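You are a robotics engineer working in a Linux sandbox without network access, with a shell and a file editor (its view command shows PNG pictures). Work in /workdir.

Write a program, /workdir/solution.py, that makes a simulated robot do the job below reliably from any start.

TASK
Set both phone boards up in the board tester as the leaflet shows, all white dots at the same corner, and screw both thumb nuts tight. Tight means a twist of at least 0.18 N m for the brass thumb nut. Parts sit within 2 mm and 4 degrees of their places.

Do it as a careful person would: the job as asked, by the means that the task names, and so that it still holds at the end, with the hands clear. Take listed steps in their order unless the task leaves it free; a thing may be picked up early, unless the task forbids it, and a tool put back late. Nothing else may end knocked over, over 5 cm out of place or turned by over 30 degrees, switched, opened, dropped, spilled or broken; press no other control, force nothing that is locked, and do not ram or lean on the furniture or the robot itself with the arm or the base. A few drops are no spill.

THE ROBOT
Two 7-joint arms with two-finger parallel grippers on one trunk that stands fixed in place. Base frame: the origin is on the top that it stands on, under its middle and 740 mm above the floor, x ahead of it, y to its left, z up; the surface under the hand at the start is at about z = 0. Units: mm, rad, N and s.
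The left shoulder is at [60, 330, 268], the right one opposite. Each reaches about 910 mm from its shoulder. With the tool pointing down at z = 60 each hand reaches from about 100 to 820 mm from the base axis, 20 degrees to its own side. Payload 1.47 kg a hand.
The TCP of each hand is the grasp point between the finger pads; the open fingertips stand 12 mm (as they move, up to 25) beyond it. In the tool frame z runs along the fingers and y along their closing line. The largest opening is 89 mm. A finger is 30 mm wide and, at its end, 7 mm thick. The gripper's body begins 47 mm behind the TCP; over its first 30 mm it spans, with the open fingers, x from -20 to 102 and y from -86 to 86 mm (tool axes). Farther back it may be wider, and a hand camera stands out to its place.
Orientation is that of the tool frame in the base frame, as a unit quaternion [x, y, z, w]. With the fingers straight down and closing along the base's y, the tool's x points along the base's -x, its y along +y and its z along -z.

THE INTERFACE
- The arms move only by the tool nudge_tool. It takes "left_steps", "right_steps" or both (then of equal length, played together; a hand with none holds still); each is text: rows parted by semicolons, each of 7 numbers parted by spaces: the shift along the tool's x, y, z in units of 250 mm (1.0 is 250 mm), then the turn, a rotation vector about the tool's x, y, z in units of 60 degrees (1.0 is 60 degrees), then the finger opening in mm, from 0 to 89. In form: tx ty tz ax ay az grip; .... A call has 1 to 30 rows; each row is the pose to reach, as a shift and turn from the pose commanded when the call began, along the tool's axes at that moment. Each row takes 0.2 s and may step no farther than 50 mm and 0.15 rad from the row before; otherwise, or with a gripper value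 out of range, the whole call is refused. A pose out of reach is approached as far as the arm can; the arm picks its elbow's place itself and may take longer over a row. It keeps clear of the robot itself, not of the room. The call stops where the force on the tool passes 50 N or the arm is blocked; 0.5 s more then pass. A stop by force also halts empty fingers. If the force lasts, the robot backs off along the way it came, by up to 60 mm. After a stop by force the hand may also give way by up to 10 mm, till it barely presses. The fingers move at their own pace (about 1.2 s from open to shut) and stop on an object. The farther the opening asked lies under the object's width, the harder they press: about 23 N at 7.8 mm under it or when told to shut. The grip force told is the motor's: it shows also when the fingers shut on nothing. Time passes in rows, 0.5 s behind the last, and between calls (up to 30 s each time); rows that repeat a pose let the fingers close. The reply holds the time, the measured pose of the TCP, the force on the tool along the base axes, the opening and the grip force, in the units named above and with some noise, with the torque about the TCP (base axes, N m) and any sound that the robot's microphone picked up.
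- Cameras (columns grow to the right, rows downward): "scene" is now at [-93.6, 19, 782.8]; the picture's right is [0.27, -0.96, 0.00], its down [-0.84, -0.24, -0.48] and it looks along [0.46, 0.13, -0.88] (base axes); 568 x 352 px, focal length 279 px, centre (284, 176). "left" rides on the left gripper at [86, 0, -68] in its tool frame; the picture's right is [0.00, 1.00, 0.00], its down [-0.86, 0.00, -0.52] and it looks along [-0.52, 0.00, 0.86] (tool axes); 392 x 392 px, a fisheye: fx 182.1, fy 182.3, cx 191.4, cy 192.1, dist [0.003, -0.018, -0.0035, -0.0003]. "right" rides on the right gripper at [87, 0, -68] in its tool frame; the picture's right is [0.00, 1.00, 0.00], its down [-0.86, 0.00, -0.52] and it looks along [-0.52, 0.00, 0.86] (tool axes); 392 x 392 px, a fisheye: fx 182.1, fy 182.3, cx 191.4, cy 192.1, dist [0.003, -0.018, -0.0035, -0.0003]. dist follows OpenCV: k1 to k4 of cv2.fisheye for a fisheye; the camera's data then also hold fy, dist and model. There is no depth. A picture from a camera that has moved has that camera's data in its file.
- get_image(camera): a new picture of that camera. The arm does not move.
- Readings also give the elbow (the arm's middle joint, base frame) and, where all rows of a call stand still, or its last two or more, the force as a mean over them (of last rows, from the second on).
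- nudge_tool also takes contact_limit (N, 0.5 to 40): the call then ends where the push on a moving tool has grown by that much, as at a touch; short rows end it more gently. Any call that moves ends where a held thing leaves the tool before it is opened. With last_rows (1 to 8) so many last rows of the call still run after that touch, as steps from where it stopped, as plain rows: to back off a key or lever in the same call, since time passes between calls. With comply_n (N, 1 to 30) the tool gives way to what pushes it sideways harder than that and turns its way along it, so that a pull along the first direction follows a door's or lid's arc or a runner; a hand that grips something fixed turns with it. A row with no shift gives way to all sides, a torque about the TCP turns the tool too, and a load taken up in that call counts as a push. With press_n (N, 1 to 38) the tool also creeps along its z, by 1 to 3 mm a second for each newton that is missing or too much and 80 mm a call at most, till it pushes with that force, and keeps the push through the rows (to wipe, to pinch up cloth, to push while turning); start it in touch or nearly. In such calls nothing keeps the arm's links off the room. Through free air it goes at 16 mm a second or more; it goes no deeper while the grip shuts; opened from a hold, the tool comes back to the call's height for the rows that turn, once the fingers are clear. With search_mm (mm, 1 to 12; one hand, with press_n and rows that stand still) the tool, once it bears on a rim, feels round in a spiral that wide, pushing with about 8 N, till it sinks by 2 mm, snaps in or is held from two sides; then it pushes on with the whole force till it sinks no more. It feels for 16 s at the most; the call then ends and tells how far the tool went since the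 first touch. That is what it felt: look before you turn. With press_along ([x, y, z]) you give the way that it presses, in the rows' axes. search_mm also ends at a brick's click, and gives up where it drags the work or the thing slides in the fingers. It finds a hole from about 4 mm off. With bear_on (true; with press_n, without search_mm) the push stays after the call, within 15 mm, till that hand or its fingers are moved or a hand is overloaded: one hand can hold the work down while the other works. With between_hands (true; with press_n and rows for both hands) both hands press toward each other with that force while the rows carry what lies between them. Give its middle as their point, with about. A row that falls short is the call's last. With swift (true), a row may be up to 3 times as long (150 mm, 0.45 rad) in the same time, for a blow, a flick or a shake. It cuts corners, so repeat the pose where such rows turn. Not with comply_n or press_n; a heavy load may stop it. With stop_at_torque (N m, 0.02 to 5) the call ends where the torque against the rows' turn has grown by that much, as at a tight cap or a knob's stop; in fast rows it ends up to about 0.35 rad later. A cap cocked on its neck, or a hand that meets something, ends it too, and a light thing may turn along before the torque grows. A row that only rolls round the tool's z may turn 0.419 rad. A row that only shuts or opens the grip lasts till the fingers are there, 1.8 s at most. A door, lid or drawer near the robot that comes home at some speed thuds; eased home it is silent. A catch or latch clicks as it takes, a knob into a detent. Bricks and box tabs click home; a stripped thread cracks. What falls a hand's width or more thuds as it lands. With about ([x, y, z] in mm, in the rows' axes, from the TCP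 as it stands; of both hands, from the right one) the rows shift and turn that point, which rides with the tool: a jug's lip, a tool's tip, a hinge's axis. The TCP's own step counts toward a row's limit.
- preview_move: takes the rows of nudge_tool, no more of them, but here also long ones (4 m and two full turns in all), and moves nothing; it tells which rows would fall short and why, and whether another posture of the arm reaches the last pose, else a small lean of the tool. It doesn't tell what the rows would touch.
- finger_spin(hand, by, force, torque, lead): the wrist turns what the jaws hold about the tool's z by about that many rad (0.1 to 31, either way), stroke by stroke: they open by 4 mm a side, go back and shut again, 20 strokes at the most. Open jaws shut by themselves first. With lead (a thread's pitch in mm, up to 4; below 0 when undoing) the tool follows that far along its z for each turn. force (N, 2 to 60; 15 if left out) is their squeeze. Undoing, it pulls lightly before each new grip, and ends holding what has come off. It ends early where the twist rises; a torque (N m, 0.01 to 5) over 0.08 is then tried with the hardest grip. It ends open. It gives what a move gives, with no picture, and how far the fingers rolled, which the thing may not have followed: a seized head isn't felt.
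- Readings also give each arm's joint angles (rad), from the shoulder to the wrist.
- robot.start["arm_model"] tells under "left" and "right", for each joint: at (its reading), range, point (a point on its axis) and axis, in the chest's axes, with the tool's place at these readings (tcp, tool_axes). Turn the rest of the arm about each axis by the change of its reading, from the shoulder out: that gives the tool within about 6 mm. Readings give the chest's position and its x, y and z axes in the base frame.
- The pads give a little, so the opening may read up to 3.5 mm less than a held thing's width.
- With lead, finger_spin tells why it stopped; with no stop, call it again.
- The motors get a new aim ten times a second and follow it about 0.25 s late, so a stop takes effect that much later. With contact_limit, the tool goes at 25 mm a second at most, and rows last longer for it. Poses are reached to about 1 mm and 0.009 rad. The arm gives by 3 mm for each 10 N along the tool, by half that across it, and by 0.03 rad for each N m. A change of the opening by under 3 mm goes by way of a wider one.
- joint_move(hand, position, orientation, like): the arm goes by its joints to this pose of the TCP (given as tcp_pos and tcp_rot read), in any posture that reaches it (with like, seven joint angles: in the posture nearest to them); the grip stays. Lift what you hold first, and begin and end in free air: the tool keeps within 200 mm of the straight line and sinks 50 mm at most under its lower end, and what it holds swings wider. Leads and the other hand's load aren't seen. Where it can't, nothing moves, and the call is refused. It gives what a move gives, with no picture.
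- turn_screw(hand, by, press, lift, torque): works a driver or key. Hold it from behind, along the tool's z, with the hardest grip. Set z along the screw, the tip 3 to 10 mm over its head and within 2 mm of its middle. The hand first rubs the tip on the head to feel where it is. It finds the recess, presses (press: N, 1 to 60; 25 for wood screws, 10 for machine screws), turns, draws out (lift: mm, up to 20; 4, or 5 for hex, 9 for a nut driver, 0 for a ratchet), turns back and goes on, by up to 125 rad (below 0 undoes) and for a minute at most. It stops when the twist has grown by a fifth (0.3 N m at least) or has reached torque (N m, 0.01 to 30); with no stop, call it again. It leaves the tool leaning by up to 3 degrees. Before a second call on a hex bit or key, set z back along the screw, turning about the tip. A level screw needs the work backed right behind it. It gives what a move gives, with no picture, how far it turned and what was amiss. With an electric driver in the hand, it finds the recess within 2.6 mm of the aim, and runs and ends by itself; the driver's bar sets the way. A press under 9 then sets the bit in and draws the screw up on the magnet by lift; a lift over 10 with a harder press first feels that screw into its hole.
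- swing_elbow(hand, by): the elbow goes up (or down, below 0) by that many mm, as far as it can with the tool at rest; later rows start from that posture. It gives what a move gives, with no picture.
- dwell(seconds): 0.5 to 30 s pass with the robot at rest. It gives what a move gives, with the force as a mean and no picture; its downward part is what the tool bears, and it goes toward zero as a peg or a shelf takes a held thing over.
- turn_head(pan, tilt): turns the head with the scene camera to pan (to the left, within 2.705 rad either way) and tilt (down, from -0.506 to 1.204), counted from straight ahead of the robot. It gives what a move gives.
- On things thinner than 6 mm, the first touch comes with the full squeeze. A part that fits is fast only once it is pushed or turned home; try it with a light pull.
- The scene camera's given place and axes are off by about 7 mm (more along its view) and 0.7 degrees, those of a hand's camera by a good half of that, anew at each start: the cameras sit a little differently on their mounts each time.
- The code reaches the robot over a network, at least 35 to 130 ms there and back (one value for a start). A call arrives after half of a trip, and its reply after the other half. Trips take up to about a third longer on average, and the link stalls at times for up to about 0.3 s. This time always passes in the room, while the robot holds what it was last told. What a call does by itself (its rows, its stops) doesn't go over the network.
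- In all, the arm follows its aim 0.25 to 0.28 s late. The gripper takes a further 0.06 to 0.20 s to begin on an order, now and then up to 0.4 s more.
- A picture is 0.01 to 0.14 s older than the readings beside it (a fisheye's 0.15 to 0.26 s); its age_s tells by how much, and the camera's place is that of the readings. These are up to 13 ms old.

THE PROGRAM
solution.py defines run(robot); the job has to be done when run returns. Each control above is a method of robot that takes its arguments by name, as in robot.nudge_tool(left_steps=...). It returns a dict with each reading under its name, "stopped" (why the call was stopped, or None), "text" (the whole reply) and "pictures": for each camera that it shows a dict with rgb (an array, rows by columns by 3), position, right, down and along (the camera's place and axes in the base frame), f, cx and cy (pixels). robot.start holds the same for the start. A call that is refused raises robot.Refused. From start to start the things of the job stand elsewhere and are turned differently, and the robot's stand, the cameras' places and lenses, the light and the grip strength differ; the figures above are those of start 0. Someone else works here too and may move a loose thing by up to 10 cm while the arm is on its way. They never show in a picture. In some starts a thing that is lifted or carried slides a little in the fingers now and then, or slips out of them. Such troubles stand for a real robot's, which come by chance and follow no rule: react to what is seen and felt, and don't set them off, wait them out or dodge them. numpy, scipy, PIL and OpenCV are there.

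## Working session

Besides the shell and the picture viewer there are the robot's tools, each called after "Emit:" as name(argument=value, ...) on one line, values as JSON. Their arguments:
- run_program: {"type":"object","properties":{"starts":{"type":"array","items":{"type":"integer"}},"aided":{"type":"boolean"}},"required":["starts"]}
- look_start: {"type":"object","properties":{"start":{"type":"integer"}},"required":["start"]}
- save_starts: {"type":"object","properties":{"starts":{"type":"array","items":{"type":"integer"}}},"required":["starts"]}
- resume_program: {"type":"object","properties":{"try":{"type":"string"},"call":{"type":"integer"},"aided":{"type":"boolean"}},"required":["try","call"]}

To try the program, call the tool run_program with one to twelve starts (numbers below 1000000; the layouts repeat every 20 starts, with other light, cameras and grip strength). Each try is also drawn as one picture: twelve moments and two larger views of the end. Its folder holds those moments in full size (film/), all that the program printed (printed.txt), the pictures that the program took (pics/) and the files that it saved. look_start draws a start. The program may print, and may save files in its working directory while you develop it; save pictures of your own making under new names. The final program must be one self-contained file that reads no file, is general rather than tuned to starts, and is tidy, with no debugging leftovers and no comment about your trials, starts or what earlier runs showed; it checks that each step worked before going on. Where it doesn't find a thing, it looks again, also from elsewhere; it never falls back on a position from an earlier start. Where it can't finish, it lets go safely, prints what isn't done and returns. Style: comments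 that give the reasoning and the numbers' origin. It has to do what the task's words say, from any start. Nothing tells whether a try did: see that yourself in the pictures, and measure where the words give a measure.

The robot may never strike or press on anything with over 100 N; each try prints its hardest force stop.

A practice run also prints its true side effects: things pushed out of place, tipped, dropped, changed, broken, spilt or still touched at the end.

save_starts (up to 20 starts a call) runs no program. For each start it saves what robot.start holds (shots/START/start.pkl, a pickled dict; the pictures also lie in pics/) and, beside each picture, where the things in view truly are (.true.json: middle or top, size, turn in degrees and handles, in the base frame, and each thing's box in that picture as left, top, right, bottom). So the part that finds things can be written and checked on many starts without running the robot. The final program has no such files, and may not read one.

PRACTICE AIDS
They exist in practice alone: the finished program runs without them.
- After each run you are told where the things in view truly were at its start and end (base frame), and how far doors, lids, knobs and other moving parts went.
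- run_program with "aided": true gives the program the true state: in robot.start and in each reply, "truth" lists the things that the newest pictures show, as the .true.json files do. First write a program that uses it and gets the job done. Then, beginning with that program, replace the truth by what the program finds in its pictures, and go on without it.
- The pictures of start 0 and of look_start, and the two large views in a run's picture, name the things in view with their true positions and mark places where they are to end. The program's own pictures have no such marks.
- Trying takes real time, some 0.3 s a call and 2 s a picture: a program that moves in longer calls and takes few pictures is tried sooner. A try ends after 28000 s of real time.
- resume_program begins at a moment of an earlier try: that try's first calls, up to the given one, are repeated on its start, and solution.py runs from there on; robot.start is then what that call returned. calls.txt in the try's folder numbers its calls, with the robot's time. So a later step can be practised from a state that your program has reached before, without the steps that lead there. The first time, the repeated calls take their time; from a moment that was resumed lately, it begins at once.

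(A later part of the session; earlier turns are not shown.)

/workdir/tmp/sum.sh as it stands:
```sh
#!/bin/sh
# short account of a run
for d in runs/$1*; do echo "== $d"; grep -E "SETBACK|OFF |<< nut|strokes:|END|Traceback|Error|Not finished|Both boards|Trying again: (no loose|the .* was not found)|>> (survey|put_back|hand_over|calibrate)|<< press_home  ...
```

Emit:
run_program(starts=[23,29,30,31,36], aided=true)

```text
start 23: the program ran to its end; ended at 832 s after 519 calls; force stops 0; side effects: none; picture: runs/022_start23/film.png
truly, at the start (base frame, mm): tester base middle [267.0, 104.0, 29.0], turned -160.0 degrees; locating plate middle [347.0, 304.0, 22.0], turned -106.0 degrees; signal board middle [359.0, -56.0, 19.0], turned -82.0 degrees; pin plate middle [429.0, 281.0, 22.0], turned -106.0 degrees; logic board middle [288.0, -66.0, 19.0], turned -82.0 degrees; pressure plate middle [265.0, 327.0, 21.0], turned -106.0 degrees; brass thumb nut middle [340.0, -150.0, 17.0], turned -162.0 degrees; brass thumb nut middle [493.0, -182.0, 8.0], turned 103.0 degrees; board tester leaflet middle [633.0, 71.0, 133.0], turned -93.0 degrees; plate rest middle [347.0, 304.0, 9.0], turned -106.0 degrees; board rest middle [328.0, -89.0, 9.0], turned -82.0 degrees; insulating tape middle [660.0, -450.0, 10.0], turned -90.0 degrees
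truly, at the end (base frame, mm): tester base middle [265.0, 108.0, 29.0], turned -163.0 degrees; locating plate middle [265.0, 108.0, 25.0], turned -163.0 degrees; pin plate middle [265.0, 108.0, 34.0], turned -163.0 degrees; logic board middle [265.0, 108.0, 37.0], turned -163.0 degrees; pressure plate middle [265.0, 108.0, 42.0], turned -163.0 degrees; brass thumb nut middle [311.0, 122.0, 54.0], turned 0.0 degrees; brass thumb nut middle [219.0, 94.0, 54.0], turned -171.0 degrees; board rest middle [328.0, -89.0, 9.0], turned -82.0 degrees; plate rest middle [347.0, 304.0, 9.0], turned -106.0 degrees; board tester leaflet middle [633.0, 71.0, 133.0], turned -93.0 degrees
                                                                                                  .                                                                                                                                                                                                                                                                                                                                                                                                               .                                                                                                                                                                                                                                                                                                                                                                                                               .                                                                                                                                                                                                                                                                                                                                                                                                               .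                                                                                                                                                                                                                                                                                                                                                                                                               .                                                                                                                                                                                                                                                                                                                                                                                                               .                                                                                                                                                                                                                                                                                                                                                                                                               .

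start 29: the program ran to its end; ended at 967 s after 655 calls; force stops 0; side effects: none; picture: runs/022_start29/film.png
truly, at the start (base frame, mm): tester base middle [334.0, 159.0, 29.0], turned -15.0 degrees; locating plate middle [339.0, 348.0, 22.0], turned -98.0 degrees; signal board middle [406.0, -4.0, 19.0], turned -100.0 degrees; pin plate middle [423.0, 337.0, 22.0], turned -98.0 degrees; logic board middle [335.0, 9.0, 19.0], turned -100.0 degrees; pressure plate middle [255.0, 360.0, 21.0], turned -98.0 degrees; brass thumb nut middle [242.0, -139.0, 8.0], turned 29.0 degrees; brass thumb nut middle [469.0, -148.0, 8.0], turned 112.0 degrees; board tester leaflet middle [628.0, 66.0, 133.0], turned -83.0 degrees; board rest middle [366.0, -25.0, 9.0], turned -100.0 degrees; plate rest middle [339.0, 348.0, 9.0], turned -98.0 degrees; insulating tape middle [660.0, -400.0, 10.0], turned -90.0 degrees
truly, at the end (base frame, mm): tester base middle [331.0, 159.0, 29.0], turned -15.0 degrees; locating plate middle [332.0, 160.0, 25.0], turned -15.0 degrees; pin plate middle [332.0, 159.0, 34.0], turned -15.0 degrees; logic board middle [332.0, 159.0, 37.0], turned -15.0 degrees; pressure plate middle [331.0, 160.0, 42.0], turned -15.0 degrees; brass thumb nut middle [378.0, 147.0, 54.0], turned 112.0 degrees; brass thumb nut middle [285.0, 172.0, 54.0], turned -155.0 degrees; board rest middle [366.0, -25.0, 9.0], turned -101.0 degrees; board tester leaflet middle [628.0, 66.0, 133.0], turned -83.0 degrees; plate rest middle [339.0, 348.0, 9.0], turned -98.0 degrees
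                                                                                                  .                                                                                                                                                                                                                                                                                                                                                                                                               .                                                                                                                                                                                                                                                                                                                                                                                                               .                                                                                                                                                                                                                                                                                                                                                                                                               .                                                                                                                                                                                                                                                                                                                                                                                                               .                                                                                                                                                                                                                                                                                                                                                                                                               .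                                                                                                                                                                                                                                                                                                                                                                                                               .

start 30: the program ran to its end; ended at 1152 s after 766 calls; force stops 0; side effects: none; picture: runs/022_start30/film.png
truly, at the start (base frame, mm): tester base middle [374.0, 99.0, 29.0], turned 151.0 degrees; locating plate middle [389.0, 349.0, 22.0], turned -84.0 degrees; signal board middle [445.0, -91.0, 19.0], turned -95.0 degrees; pin plate middle [474.0, 358.0, 22.0], turned -84.0 degrees; logic board middle [374.0, -85.0, 19.0], turned -95.0 degrees; pressure plate middle [305.0, 340.0, 21.0], turned -84.0 degrees; brass thumb nut middle [381.0, -180.0, 17.0], turned 134.0 degrees; brass thumb nut middle [439.0, -161.0, 17.0], turned -95.0 degrees; board tester leaflet middle [604.0, 7.0, 133.0], turned -90.0 degrees; board rest middle [407.0, -116.0, 9.0], turned -95.0 degrees; plate rest middle [389.0, 349.0, 9.0], turned -84.0 degrees; insulating tape middle [660.0, -400.0, 10.0], turned -90.0 degrees
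truly, at the end (base frame, mm): tester base middle [374.0, 99.0, 29.0], turned 151.0 degrees; locating plate middle [374.0, 99.0, 25.0], turned 151.0 degrees; pin plate middle [374.0, 98.0, 34.0], turned 151.0 degrees; logic board middle [374.0, 98.0, 37.0], turned 151.0 degrees; pressure plate middle [374.0, 98.0, 42.0], turned 151.0 degrees; brass thumb nut middle [416.0, 76.0, 54.0], turned -153.0 degrees; brass thumb nut middle [332.0, 122.0, 54.0], turned -84.0 degrees; plate rest middle [389.0, 349.0, 9.0], turned -84.0 degrees; board tester leaflet middle [604.0, 7.0, 133.0], turned -90.0 degrees; board rest middle [405.0, -117.0, 9.0], turned -95.0 degrees
                                                                                                  .                                                                                                                                                                                                                                                                                                                                                                                                               .                                                                                                                                                                                                                                                                                                                                                                                                               .                                                                                                                                                                                                                                                                                                                                                                                                               .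                                                                                                                                                                                                                                                                                                                                                                                                               .                                                                                                                                                                                                                                                                                                                                                                                                               .                                                                                                                                                                                                                                                                                                                                                                                                               .

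start 31: the program ran to its end; ended at 1026 s after 576 calls; force stops 0; side effects: none; picture: runs/022_start31/film.png
truly, at the start (base frame, mm): tester base middle [438.0, 242.0, 29.0], turned 123.0 degrees; locating plate middle [402.0, 453.0, 22.0], turned -86.0 degrees; signal board middle [381.0, 68.0, 19.0], turned -89.0 degrees; pin plate middle [487.0, 458.0, 22.0], turned -86.0 degrees; logic board middle [309.0, 67.0, 19.0], turned -89.0 degrees; pressure plate middle [317.0, 447.0, 21.0], turned -86.0 degrees; brass thumb nut middle [243.0, -139.0, 8.0], turned 121.0 degrees; brass thumb nut middle [486.0, -16.0, 8.0], turned 90.0 degrees; board rest middle [345.0, 40.0, 9.0], turned -89.0 degrees; board tester leaflet middle [657.0, 172.0, 133.0], turned -89.0 degrees; plate rest middle [402.0, 453.0, 9.0], turned -86.0 degrees; insulating tape middle [660.0, -300.0, 10.0], turned -90.0 degrees
truly, at the end (base frame, mm): tester base middle [437.0, 242.0, 29.0], turned 123.0 degrees; locating plate middle [437.0, 242.0, 25.0], turned 123.0 degrees; pin plate middle [437.0, 242.0, 34.0], turned 123.0 degrees; logic board middle [438.0, 242.0, 37.0], turned 123.0 degrees; pressure plate middle [437.0, 242.0, 42.0], turned 123.0 degrees; brass thumb nut middle [411.0, 282.0, 54.0], turned 85.0 degrees; brass thumb nut middle [463.0, 202.0, 54.0], turned -48.0 degrees; plate rest middle [402.0, 453.0, 9.0], turned -86.0 degrees; board tester leaflet middle [657.0, 172.0, 133.0], turned -89.0 degrees; board rest middle [345.0, 40.0, 9.0], turned -89.0 degrees
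                                                                                                  .                                                                                                                                                                                                                                                                                                                                                                                                               .                                                                                                                                                                                                                                                                                                                                                                                                               .                                                                                                                                                                                                                                                                                                                                                                                                               .                                                                                                                                                                                                                                                                                                                                                                                                               .                                                                                                                                                                                                                                                                                                                                                                                                               .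                                                                                                                                                                                                                                                                                                                                                                                                               .

start 36: the program ran to its end; ended at 1424 s after 1622 calls; force stops 0; side effects: none; picture: runs/022_start36/film.png
truly, at the start (base frame, mm): tester base middle [241.0, 188.0, 29.0], turned 151.0 degrees; locating plate middle [302.0, 395.0, 22.0], turned -87.0 degrees; signal board middle [385.0, 42.0, 19.0], turned -85.0 degrees; pin plate middle [387.0, 400.0, 22.0], turned -87.0 degrees; logic board middle [313.0, 36.0, 19.0], turned -85.0 degrees; pressure plate middle [217.0, 391.0, 21.0], turned -87.0 degrees; brass thumb nut middle [301.0, -102.0, 8.0], turned 37.0 degrees; brass thumb nut middle [469.0, -78.0, 8.0], turned 34.0 degrees; board tester leaflet middle [586.0, 255.0, 133.0], turned -94.0 degrees; board rest middle [352.0, 11.0, 9.0], turned -85.0 degrees; plate rest middle [302.0, 395.0, 9.0], turned -87.0 degrees; enamel mug middle [650.0, 700.0, 40.0], turned 60.0 degrees
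truly, at the end (base frame, mm): tester base middle [241.0, 189.0, 29.0], turned 151.0 degrees; locating plate middle [241.0, 189.0, 25.0], turned 151.0 degrees; pin plate middle [241.0, 188.0, 34.0], turned 152.0 degrees; logic board middle [242.0, 188.0, 37.0], turned 152.0 degrees; pressure plate middle [241.0, 188.0, 42.0], turned 151.0 degrees; brass thumb nut middle [283.0, 166.0, 57.0], turned 17.0 degrees; brass thumb nut middle [385.0, -1.0, 17.0], turned 55.0 degrees; board rest middle [353.0, 10.0, 9.0], turned -85.0 degrees; board tester leaflet middle [586.0, 255.0, 133.0], turned -94.0 degrees
                                                                                                  .                                                                                                                                                                                                                                                                                                                                                                                                               .                                                                                                                                                                                                                                                                                                                                                                                                               .                                                                                                                                                                                                                                                                                                                                                                                                               .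                                                                                                                                                                                                                                                                                                                                                                                                               .                                                                                                                                                                                                                                                                                                                                                                                                               .                                                                                                                                                                                                                                                                                                                                                                                                               .
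```

```bash
cd /workdir; tmp/sum.sh 022 150 | grep -v "OFF .*plate\|stopped in row 2"
```

```text
== runs/022_start23
   0.0 >> calibrate
  28.1 SETBACK the views of the tester do not agree
  29.9 >> calibrate
  51.9 SETBACK the views of the tester do not agree
  53.8 >> calibrate
 162.6 OFF signal board [0.01 0.18 0.00] yaw -0.47 tilt 0.0 q 0.99  T [268.0, 104.0] yaw -160.0 tilt 0 z [26.0, 29.0]
 261.5 OFF logic board [0.23 -0.05 0.00] yaw 0.25 tilt 0.0 q 0.94  T [267.0, 105.0] yaw -160.0 tilt 0 z [35.0, 38.0]
 331.3 SETBACK the fingers did not close on the thumb nut
        fingers rolled: 20.42 | strokes: 7
 460.1 << nut height 3.10 T [312.0, 121.0] yaw -89.0 tilt 0 z [49.0, 64.0]
 464.2 SETBACK the thumb nut is not where it was seen
 524.2 #428 TEXT ['went: [-3.6, 5.6, -1.3]']
        fingers rolled: 20.42 | strokes: 7
 605.1 << nut height 3.40 T [219.0, 94.0] yaw -154.0 tilt 0 z [49.0, 64.0]
        fingers rolled: 19.094 | strokes: 8 | stopped: the twist at the wrist rose to the torque asked for
 695.8 << nut height 0.76 T [219.0, 94.0] yaw -172.0 tilt 0 z [46.0, 61.0]
 701.5 << nut height 3.31 T [311.0, 122.0] yaw -93.0 tilt 0 z [49.0, 64.0]
        fingers rolled: 15.533 | strokes: 9 | stopped: the twist at the wrist rose to the torque asked for
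 796.5 << nut height 0.23 T [311.0, 122.0] yaw 1.0 tilt 0 z [46.0, 61.0]
 802.0 << nut height 1.36 T [219.0, 94.0] yaw -171.0 tilt 0 z [46.0, 61.0]
        fingers rolled: 0.297 | strokes: 2 | stopped: the twist at the wrist rose to the torque asked for
 828.3 << nut height 1.10 T [219.0, 94.0] yaw -171.0 tilt 0 z [46.0, 61.0]
Both boards are set up in the tester and both thumb nuts are tight.
 831.8 END real 1032 s, calls 519, looks 58
== runs/022_start29
   0.0 >> calibrate
 131.9 OFF signal board [-0.56 -1.39 0.00] yaw -1.45 tilt 0.0 q 0.94  T [333.0, 158.0] yaw -16.0 tilt 7 z [26.0, 32.0]
 146.7 << press_home False
 148.9 OFF signal board [-0.22 0.35 0.00] yaw -0.26 tilt 0.0 q 0.94  T [334.0, 160.0] yaw -15.0 tilt 0 z [26.0, 29.0]
 258.3 OFF logic board [-1.63 -0.29 0.00] yaw 0.10 tilt 0.0 q 0.59  T [331.0, 159.0] yaw -15.0 tilt 3 z [35.0, 41.0]
 270.6 #252 TEXT ['stopped in row 3 (left hand): the held thing left the tool; the commanded pose is now the measured one']
 273.5 << press_home False
 275.8 OFF logic board [0.06 0.11 0.00] yaw 0.15 tilt 0.0 q 0.79  T [334.0, 159.0] yaw -15.0 tilt 0 z [35.0, 38.0]
        fingers rolled: 20.42 | strokes: 7
 454.3 << nut height 4.47 T [287.0, 171.0] yaw 109.0 tilt 0 z [49.0, 64.0]
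 454.3 >> survey -0.8
 495.2 SETBACK the thumb nut slipped out of the fingers
 524.8 #445 TEXT ['stopped in row 6 (left hand): the held thing left the tool; the commanded pose is now the measured one']
 524.8 SETBACK the left arm stopped: stopped in row 6 (left hand): the held thing left the tool; the commanded pose is now the measured one
 554.0 >> put_back
 618.2 #525 TEXT ['went: [-2.4, 0.2, -1.8]']
        fingers rolled: 19.722 | strokes: 7
 695.8 << nut height 4.03 T [378.0, 147.0] yaw 154.0 tilt 0 z [49.0, 64.0]
        fingers rolled: 19.548 | strokes: 7
 779.8 << nut height 1.15 T [378.0, 147.0] yaw 119.0 tilt 0 z [46.0, 61.0]
        fingers rolled: 0.384 | strokes: 2 | stopped: the twist at the wrist rose to the torque asked for
 813.9 << nut height 1.92 T [378.0, 147.0] yaw 112.0 tilt 0 z [46.0, 61.0]
 819.2 << nut height 3.84 T [285.0, 172.0] yaw 109.0 tilt 0 z [49.0, 64.0]
        fingers rolled: 15.621 | strokes: 7
 900.3 << nut height 1.19 T [285.0, 172.0] yaw -96.0 tilt 0 z [46.0, 62.0]
        fingers rolled: 1.309 | strokes: 2 | stopped: the twist at the wrist rose to the torque asked for
 932.3 << nut height 1.77 T [285.0, 172.0] yaw -155.0 tilt 0 z [46.0, 61.0]
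 938.1 << nut height 1.47 T [378.0, 147.0] yaw 112.0 tilt 0 z [46.0, 61.0]
        fingers rolled: 0.017 | strokes: 2 | stopped: the twist at the wrist rose to the torque asked for
 963.8 << nut height 1.44 T [378.0, 147.0] yaw 112.0 tilt 0 z [46.0, 61.0]
Both boards are set up in the tester and both thumb nuts are tight.
 967.1 END real 1155 s, calls 655, looks 69
== runs/022_start30
   0.0 >> calibrate
 119.6 SETBACK the signal board has to be set down and taken anew
 119.6 >> put_back
 155.6 #142 TEXT ['stopped in row 10 (left hand): the held thing left the tool; the commanded pose is now the measured one']
 155.6 SETBACK the left arm stopped: stopped in row 10 (left hand): the held thing left the tool; the commanded pose is now the measured one
 194.8 #180 TEXT ['stopped in row 4 (left hand): the held thing left the tool; the commanded pose is now the measured one']
 196.1 SETBACK the signal board slipped out of the fingers
 250.4 OFF signal board [0.05 -0.20 0.00] yaw -0.26 tilt 0.0 q 0.85  T [374.0, 99.0] yaw 151.0 tilt 0 z [26.0, 29.0]
 374.7 OFF logic board [0.07 0.03 0.00] yaw -0.28 tilt 0.0 q 0.81  T [373.0, 98.0] yaw 151.0 tilt 0 z [35.0, 38.0]
        fingers rolled: 19.722 | strokes: 7
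 569.7 << nut height 4.08 T [416.0, 76.0] yaw 148.0 tilt 0 z [49.0, 64.0]
 597.8 SETBACK the fingers did not close on the thumb nut
 607.8 SETBACK the thumb nut is not where it was seen
 610.3 SETBACK the thumb nut is not where it was seen
 610.3 >> survey -0.8
 652.4 #542 TEXT ['stopped in row 5 (left hand): the held thing left the tool; the commanded pose is now the measured one']
 652.4 SETBACK the thumb nut slipped out of the fingers
 687.3 >> put_back
 729.4 >> put_back
        fingers rolled: 20.42 | strokes: 7
 866.3 << nut height 3.90 T [332.0, 122.0] yaw -73.0 tilt 0 z [49.0, 64.0]
        fingers rolled: 19.024 | strokes: 9 | stopped: the twist at the wrist rose to the torque asked for
 966.4 << nut height 0.46 T [332.0, 122.0] yaw -85.0 tilt 0 z [46.0, 61.0]
 972.1 << nut height 4.24 T [416.0, 76.0] yaw 148.0 tilt 0 z [49.0, 64.0]
        fingers rolled: 14.224 | strokes: 7 | stopped: it turns too hard, or the strokes slip, at about 0.19 N m
1050.2 << nut height 2.07 T [416.0, 76.0] yaw -7.0 tilt 0 z [47.0, 62.0]
        fingers rolled: 7.208 | strokes: 6 | stopped: the twist at the wrist rose to the torque asked for
1116.0 << nut height 2.20 T [416.0, 76.0] yaw -153.0 tilt 0 z [46.0, 61.0]
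1122.0 << nut height 0.68 T [332.0, 122.0] yaw -84.0 tilt 0 z [46.0, 61.0]
        fingers rolled: 0.035 | strokes: 2 | stopped: the twist at the wrist rose to the torque asked for
1148.4 << nut height 0.65 T [332.0, 122.0] yaw -84.0 tilt 0 z [46.0, 61.0]
Both boards are set up in the tester and both thumb nuts are tight.
1152.0 END real 1302 s, calls 766, looks 79
== runs/022_start31
   0.0 >> calibrate
 154.7 OFF signal board [-1.59 0.40 0.00] yaw -0.77 tilt 0.0 q 0.98  T [439.0, 240.0] yaw 123.0 tilt 3 z [26.0, 32.0]
 170.8 << press_home False
 173.7 OFF signal board [0.33 -0.17 -0.00] yaw 0.36 tilt 0.0 q 0.95  T [438.0, 243.0] yaw 124.0 tilt 0 z [26.0, 29.0]
 304.8 OFF logic board [0.29 0.74 0.00] yaw -1.63 tilt 0.0 q 0.78  T [437.0, 242.0] yaw 123.0 tilt 0 z [35.0, 38.0]
        fingers rolled: 19.548 | strokes: 7
 502.1 << nut height 3.47 T [464.0, 202.0] yaw -94.0 tilt 0 z [49.0, 64.0]
 525.3 SETBACK the fingers did not close on the thumb nut
        fingers rolled: 19.722 | strokes: 7
 652.9 << nut height 3.27 T [411.0, 282.0] yaw 146.0 tilt 0 z [49.0, 64.0]
        fingers rolled: 19.548 | strokes: 7
 738.4 << nut height -0.40 T [411.0, 282.0] yaw 106.0 tilt 0 z [46.0, 61.0]
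        fingers rolled: 7.662 | strokes: 8
 822.9 << nut height -0.29 T [411.0, 282.0] yaw 85.0 tilt 0 z [46.0, 61.0]
        fingers rolled: 0.367 | strokes: 2 | stopped: the twist at the wrist rose to the torque asked for
 851.6 << nut height -0.31 T [411.0, 282.0] yaw 84.0 tilt 0 z [46.0, 61.0]
 857.9 << nut height 2.64 T [464.0, 202.0] yaw -94.0 tilt 0 z [49.0, 64.0]
        fingers rolled: 14.835 | strokes: 7 | stopped: it turns too hard, or the strokes slip, at about 0.27 N m
 943.1 << nut height 0.61 T [463.0, 202.0] yaw 90.0 tilt 0 z [47.0, 62.0]
        fingers rolled: 4.608 | strokes: 4 | stopped: the twist at the wrist rose to the torque asked for
 984.7 << nut height 0.03 T [463.0, 202.0] yaw -48.0 tilt 0 z [46.0, 61.0]
 990.9 << nut height 0.33 T [411.0, 282.0] yaw 85.0 tilt 0 z [46.0, 61.0]
        fingers rolled: 0.367 | strokes: 2 | stopped: the twist at the wrist rose to the torque asked for
1022.0 << nut height -0.72 T [411.0, 282.0] yaw 85.0 tilt 0 z [46.0, 61.0]
Both boards are set up in the tester and both thumb nuts are tight.
1025.9 END real 1186 s, calls 576, looks 59
== runs/022_start36
   0.0 >> calibrate
 123.1 OFF signal board [-0.20 0.03 -0.00] yaw 0.31 tilt 0.0 q 0.99  T [241.0, 188.0] yaw 152.0 tilt 0 z [26.0, 29.0]
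 232.4 OFF logic board [-0.16 -0.04 0.00] yaw -0.08 tilt 0.0 q 0.77  T [241.0, 188.0] yaw 151.0 tilt 0 z [35.0, 38.0]
 263.2 SETBACK the pressure plate slipped out of the fingers
 292.8 OFF logic board [-0.17 -0.09 0.00] yaw -0.20 tilt 0.0 q 0.92  T [241.0, 188.0] yaw 151.0 tilt 0 z [35.0, 38.0]
 310.3 SETBACK no hand can get there
 310.3 >> survey -0.8
 349.0 SETBACK the fingers met something on the way to the pressure plate
 364.1 SETBACK the fingers met something on the way to the pressure plate
 390.9 #608 TEXT ['stopped in row 16 (left hand): the held thing left the tool; the commanded pose is now the measured one']
 390.9 SETBACK the left arm stopped: stopped in row 16 (left hand): the held thing left the tool; the commanded pose is now the measured one
 422.8 OFF logic board [-0.53 -0.02 0.00] yaw 0.07 tilt 0.0 q 0.96  T [241.0, 188.0] yaw 151.0 tilt 0 z [35.0, 38.0]
 445.2 >> calibrate
 476.7 #786 joint_move 'right', 'position': [300.0, -480.0, 320.0], 'orientation': [0.7071067811865476, 0.7071067811865475, 4.329780281177466e-17, -1.
 500.4 >> hand_over pressure plate
 531.5 SETBACK the pressure plate lay upside down
 531.5 >> put_back
 538.4 SETBACK the pressure plate slipped out of the fingers
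 565.0 OFF logic board [-0.15 -0.18 0.00] yaw -0.96 tilt 0.0 q 0.76  T [241.0, 188.0] yaw 151.0 tilt 0 z [35.0, 38.0]
        fingers rolled: 20.42 | strokes: 7
 737.2 << nut height 3.02 T [283.0, 166.0] yaw 17.0 tilt 0 z [49.0, 64.0]
 772.9 SETBACK the thumb nut has slid down in the fingers
 773.7 >> put_back
 821.4 SETBACK the thumb nut has slid down in the fingers
 822.2 >> put_back
 871.6 SETBACK the thumb nut has slid down in the fingers
 872.4 >> put_back
 922.0 SETBACK the thumb nut has slid down in the fingers
 922.8 >> put_back
 971.1 SETBACK the thumb nut has slid down in the fingers
 971.8 >> put_back
1013.2 #1245 TEXT ['stopped in row 12 (left hand): the held thing left the tool; the commanded pose is now the measured one']
1013.2 SETBACK the left arm stopped: stopped in row 12 (left hand): the held thing left the tool; the commanded pose is now the measured one
1052.2 SETBACK the thumb nut has slid down in the fingers
1053.0 >> put_back
1125.4 SETBACK the thumb nut does not go onto its post
1126.1 >> put_back
1171.7 SETBACK the thumb nut has slid down in the fingers
1172.5 >> put_back
1218.8 SETBACK the thumb nut has slid down in the fingers
1219.6 >> put_back
1266.0 SETBACK the thumb nut has slid down in the fingers
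1266.7 >> put_back
1312.3 SETBACK the thumb nut has slid down in the fingers
1313.0 >> put_back
1358.8 SETBACK the thumb nut has slid down in the fingers
1359.6 >> put_back
1406.0 SETBACK the thumb nut has slid down in the fingers
Not finished, as too many attempts failed, the last as the thumb nut has slid down in the fingers. Not done: 2 of the thumb nuts may not be tight.
1406.8 >> put_back
1423.8 END real 1606 s, calls 1622, looks 123
```

```bash
cd /workdir && awk '$1+0>=758 && $1+0<=775' runs/022_start36/printed.txt | cut -c1-200; awk '$1+0>=1085 && $1+0<=1127' runs/022_start36/printed.txt | cut -c1-200; head -3 runs/022_start36/calls.txt | cut -c1-300; grep -n "^ *10[0-9][0-9]" runs/022_start36/calls.txt | head -3 | cut -c1-300
```

```text
 758.4   settle in 2 calls miss [-0.12 -0.21  0.58]
 760.2   grip 18.0 gap 25.9 force 24.3 F [-0.4, 0.9, 2.6] z 29.3
 761.0 #1009 look 70 left [471.8 -77.8 29.6] yaw -59.7 lean [-0.1  0. ] j7 -4 elbow z 468 
 761.0    best_fit thumb nut [471.15 -77.55 0.35] yaw -59.90 tilt 0.2 q 1.00
 761.0    note held says [471.68 -77.69 0.27] yaw -59.90 tilt 0.1 bias [-0.38  0.39 -0.07] TRUE [471.0, -78.0] yaw 35.0 tilt 0 z [0.0, 15.0]
 762.6 << fetch_nut True
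 762.6 >> put_nut 48.0
 767.1 #1016 look 71 left [172.7 164.4 99.6] yaw 28.1 lean [-0.   0.4] j7 67 elbow z 478 
 767.1    best_fit thumb nut [172.55 163.89 70.32] yaw 27.98 tilt 0.5 q 1.00
 767.1 SLIDE thumb nut [-0.00 -0.00 -0.02] yaw -0.00 tilt 0.0 q 1.00
 767.1    follow held says [172.69 164.42 70.25] yaw 27.98 tilt 0.4 bias [-0.38  0.41 -0.07] TRUE [172.0, 163.0] yaw 123.0 tilt 0 z [70.0, 85.0]
 767.1    fit_edges tester base [241.03 189.39 -0.16] yaw 151.38 tilt 0.0 q 0.94 n 116 TRUE [241.0, 189.0] yaw 151.0 tilt 0 z [0.0, 58.0] 
 771.8 #1021   approach in 4 calls miss [ 0.16 -1.13  6.84] rot [-0.09  0.08  0.06]
 772.9 #1022   feel from [ 0.    0.   20.84] TOUCH miss [ 0.    0.   20.84] rot [0. 0. 0.] z 96.0 F [-0.6, -0.8, -0.3] gap 25.9
 772.9 SETBACK the thumb nut has slid down in the fingers
 772.9 >> recover
 773.7 >> put_back
1085.7   grip 18.0 gap 25.2 force 22.2 F [-0.1, 0.4, -0.1] z 37.9
1086.5 #1321 look 98 left [383.3 0.2 37.9] yaw -80.1 lean [ 0.2 -0. ] j7 -26 elbow z 531 
1086.5    best_fit thumb nut [382.99 -0.01 9.10] yaw -79.98 tilt 0.2 q 1.00
1086.5    note held says [383.42 -0.14 9.05] yaw -79.98 tilt 0.0 bias [-0.2   0.4  -0.06] TRUE [383.0, 0.0] yaw 55.0 tilt 0 z [9.0, 24.0]
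1088.1 << fetch_nut True
1088.1 >> put_nut 48.0
1093.2 #1328 look 99 left [173.6 162.9 98.5] yaw 28.0 lean [-0.  0.] j7 63 elbow z 474 
1093.2    best_fit thumb nut [174.02 162.64 67.10] yaw 28.14 tilt 0.1 q 1.00
1093.2 SLIDE thumb nut [-0.00 0.01 -2.60] yaw -0.00 tilt 0.0 q 1.00
1093.2    follow held says [174.01 163.09 67.04] yaw 28.14 tilt 0.2 bias [-0.2   0.4  -0.06] TRUE [173.0, 163.0] yaw 163.0 tilt 0 z [67.0, 82.0]
1093.2    fit_edges tester base [241.10 188.70 -0.26] yaw 151.38 tilt 0.0 q 0.91 n 113 TRUE [241.0, 189.0] yaw 151.0 tilt 0 z [0.0, 58.0] 
1097.9 #1333   approach in 4 calls miss [0.17 0.27 0.45] rot [ 0.16  0.12 -0.04]
1099.0 #1334   feel from [ 0.    0.   14.45] TOUCH miss [ 0.1  -0.1  14.55] rot [-0. -0.  0.] z 91.8 F [-0.5, -0.5, -0.9] gap 25.2
1111.7 #1335   press 3 went [0. 0. 0.] F [-0.5, 0.5, 0.2]
1112.8 #1336   feel from [ 0.    0.   14.55] TOUCH miss [ 0.    0.   14.55] rot [-0. -0.  0.] z 91.8 F [0.4, -0.2, -0.2] gap 25.2
1125.4 #1337   press 3 went [0. 0. 0.] F [-0.7, 0.4, -1.8]
1125.4 SETBACK the thumb nut does not go onto its post
1125.4 >> recover
1126.1 >> put_back
1 1.8 s preview_move
2 1.9 s preview_move
3 6.0 s nudge_tool
1000:1000 751.4 s nudge_tool
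1001:1001 752.3 s nudge_tool
1002:1002 753.3 s nudge_tool
```

```bash
cd /workdir; ls; wc -l src/*.py; cat build.sh; cat tmp/sum.sh; ls runs | tail -30
```

```text
__pycache__
body.py
build.sh
lib0.py
pics
runs
shots
solution.py
src
start0
tmp
  253 src/a_head.py
  403 src/b_vision.py
  215 src/c_arm.py
  894 src/d_job.py
  125 src/dev.py
 1890 total
#!/bin/sh
# ./build.sh [dev [experiment.py]]
cd /workdir
cat src/a_head.py src/b_vision.py src/c_arm.py src/d_job.py > solution.py
[ "$1" = dev ] && cat src/dev.py >> solution.py
[ -n "$2" ] && cat "$2" >> solution.py
python3 -m py_compile solution.py && echo built
#!/bin/sh
# short account of a run
for d in runs/$1*; do echo "== $d"; grep -E "SETBACK|OFF |<< nut|strokes:|END|Traceback|Error|Not finished|Both boards|Trying again: (no loose|the .* was not found)|>> (survey|put_back|hand_over|calibrate)|<< press_home False|TEXT|joint_move" $d/printed.txt | grep -v "changed by as much" | sed -E 's/^ +t: .*(fingers rolled.*)/        \1/; s/\{.hand.: //; s/TRUE/T/; s/the (left|right) tool went since the first touch/went/' | cut -c1-${2:-170}; done
014_start17
014_start5
015_start2
015_start7
016_start17
016_start7
017_start15
017_start16
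017_start17
017_start3
018_start0
018_start3
019_start0
020_start24
020_start25
020_start35
020_start37
021_start21
021_start22
021_start26
021_start27
021_start28
021_start35
021_start36
021_start37
022_start23
022_start29
022_start30
022_start31
022_start36
```

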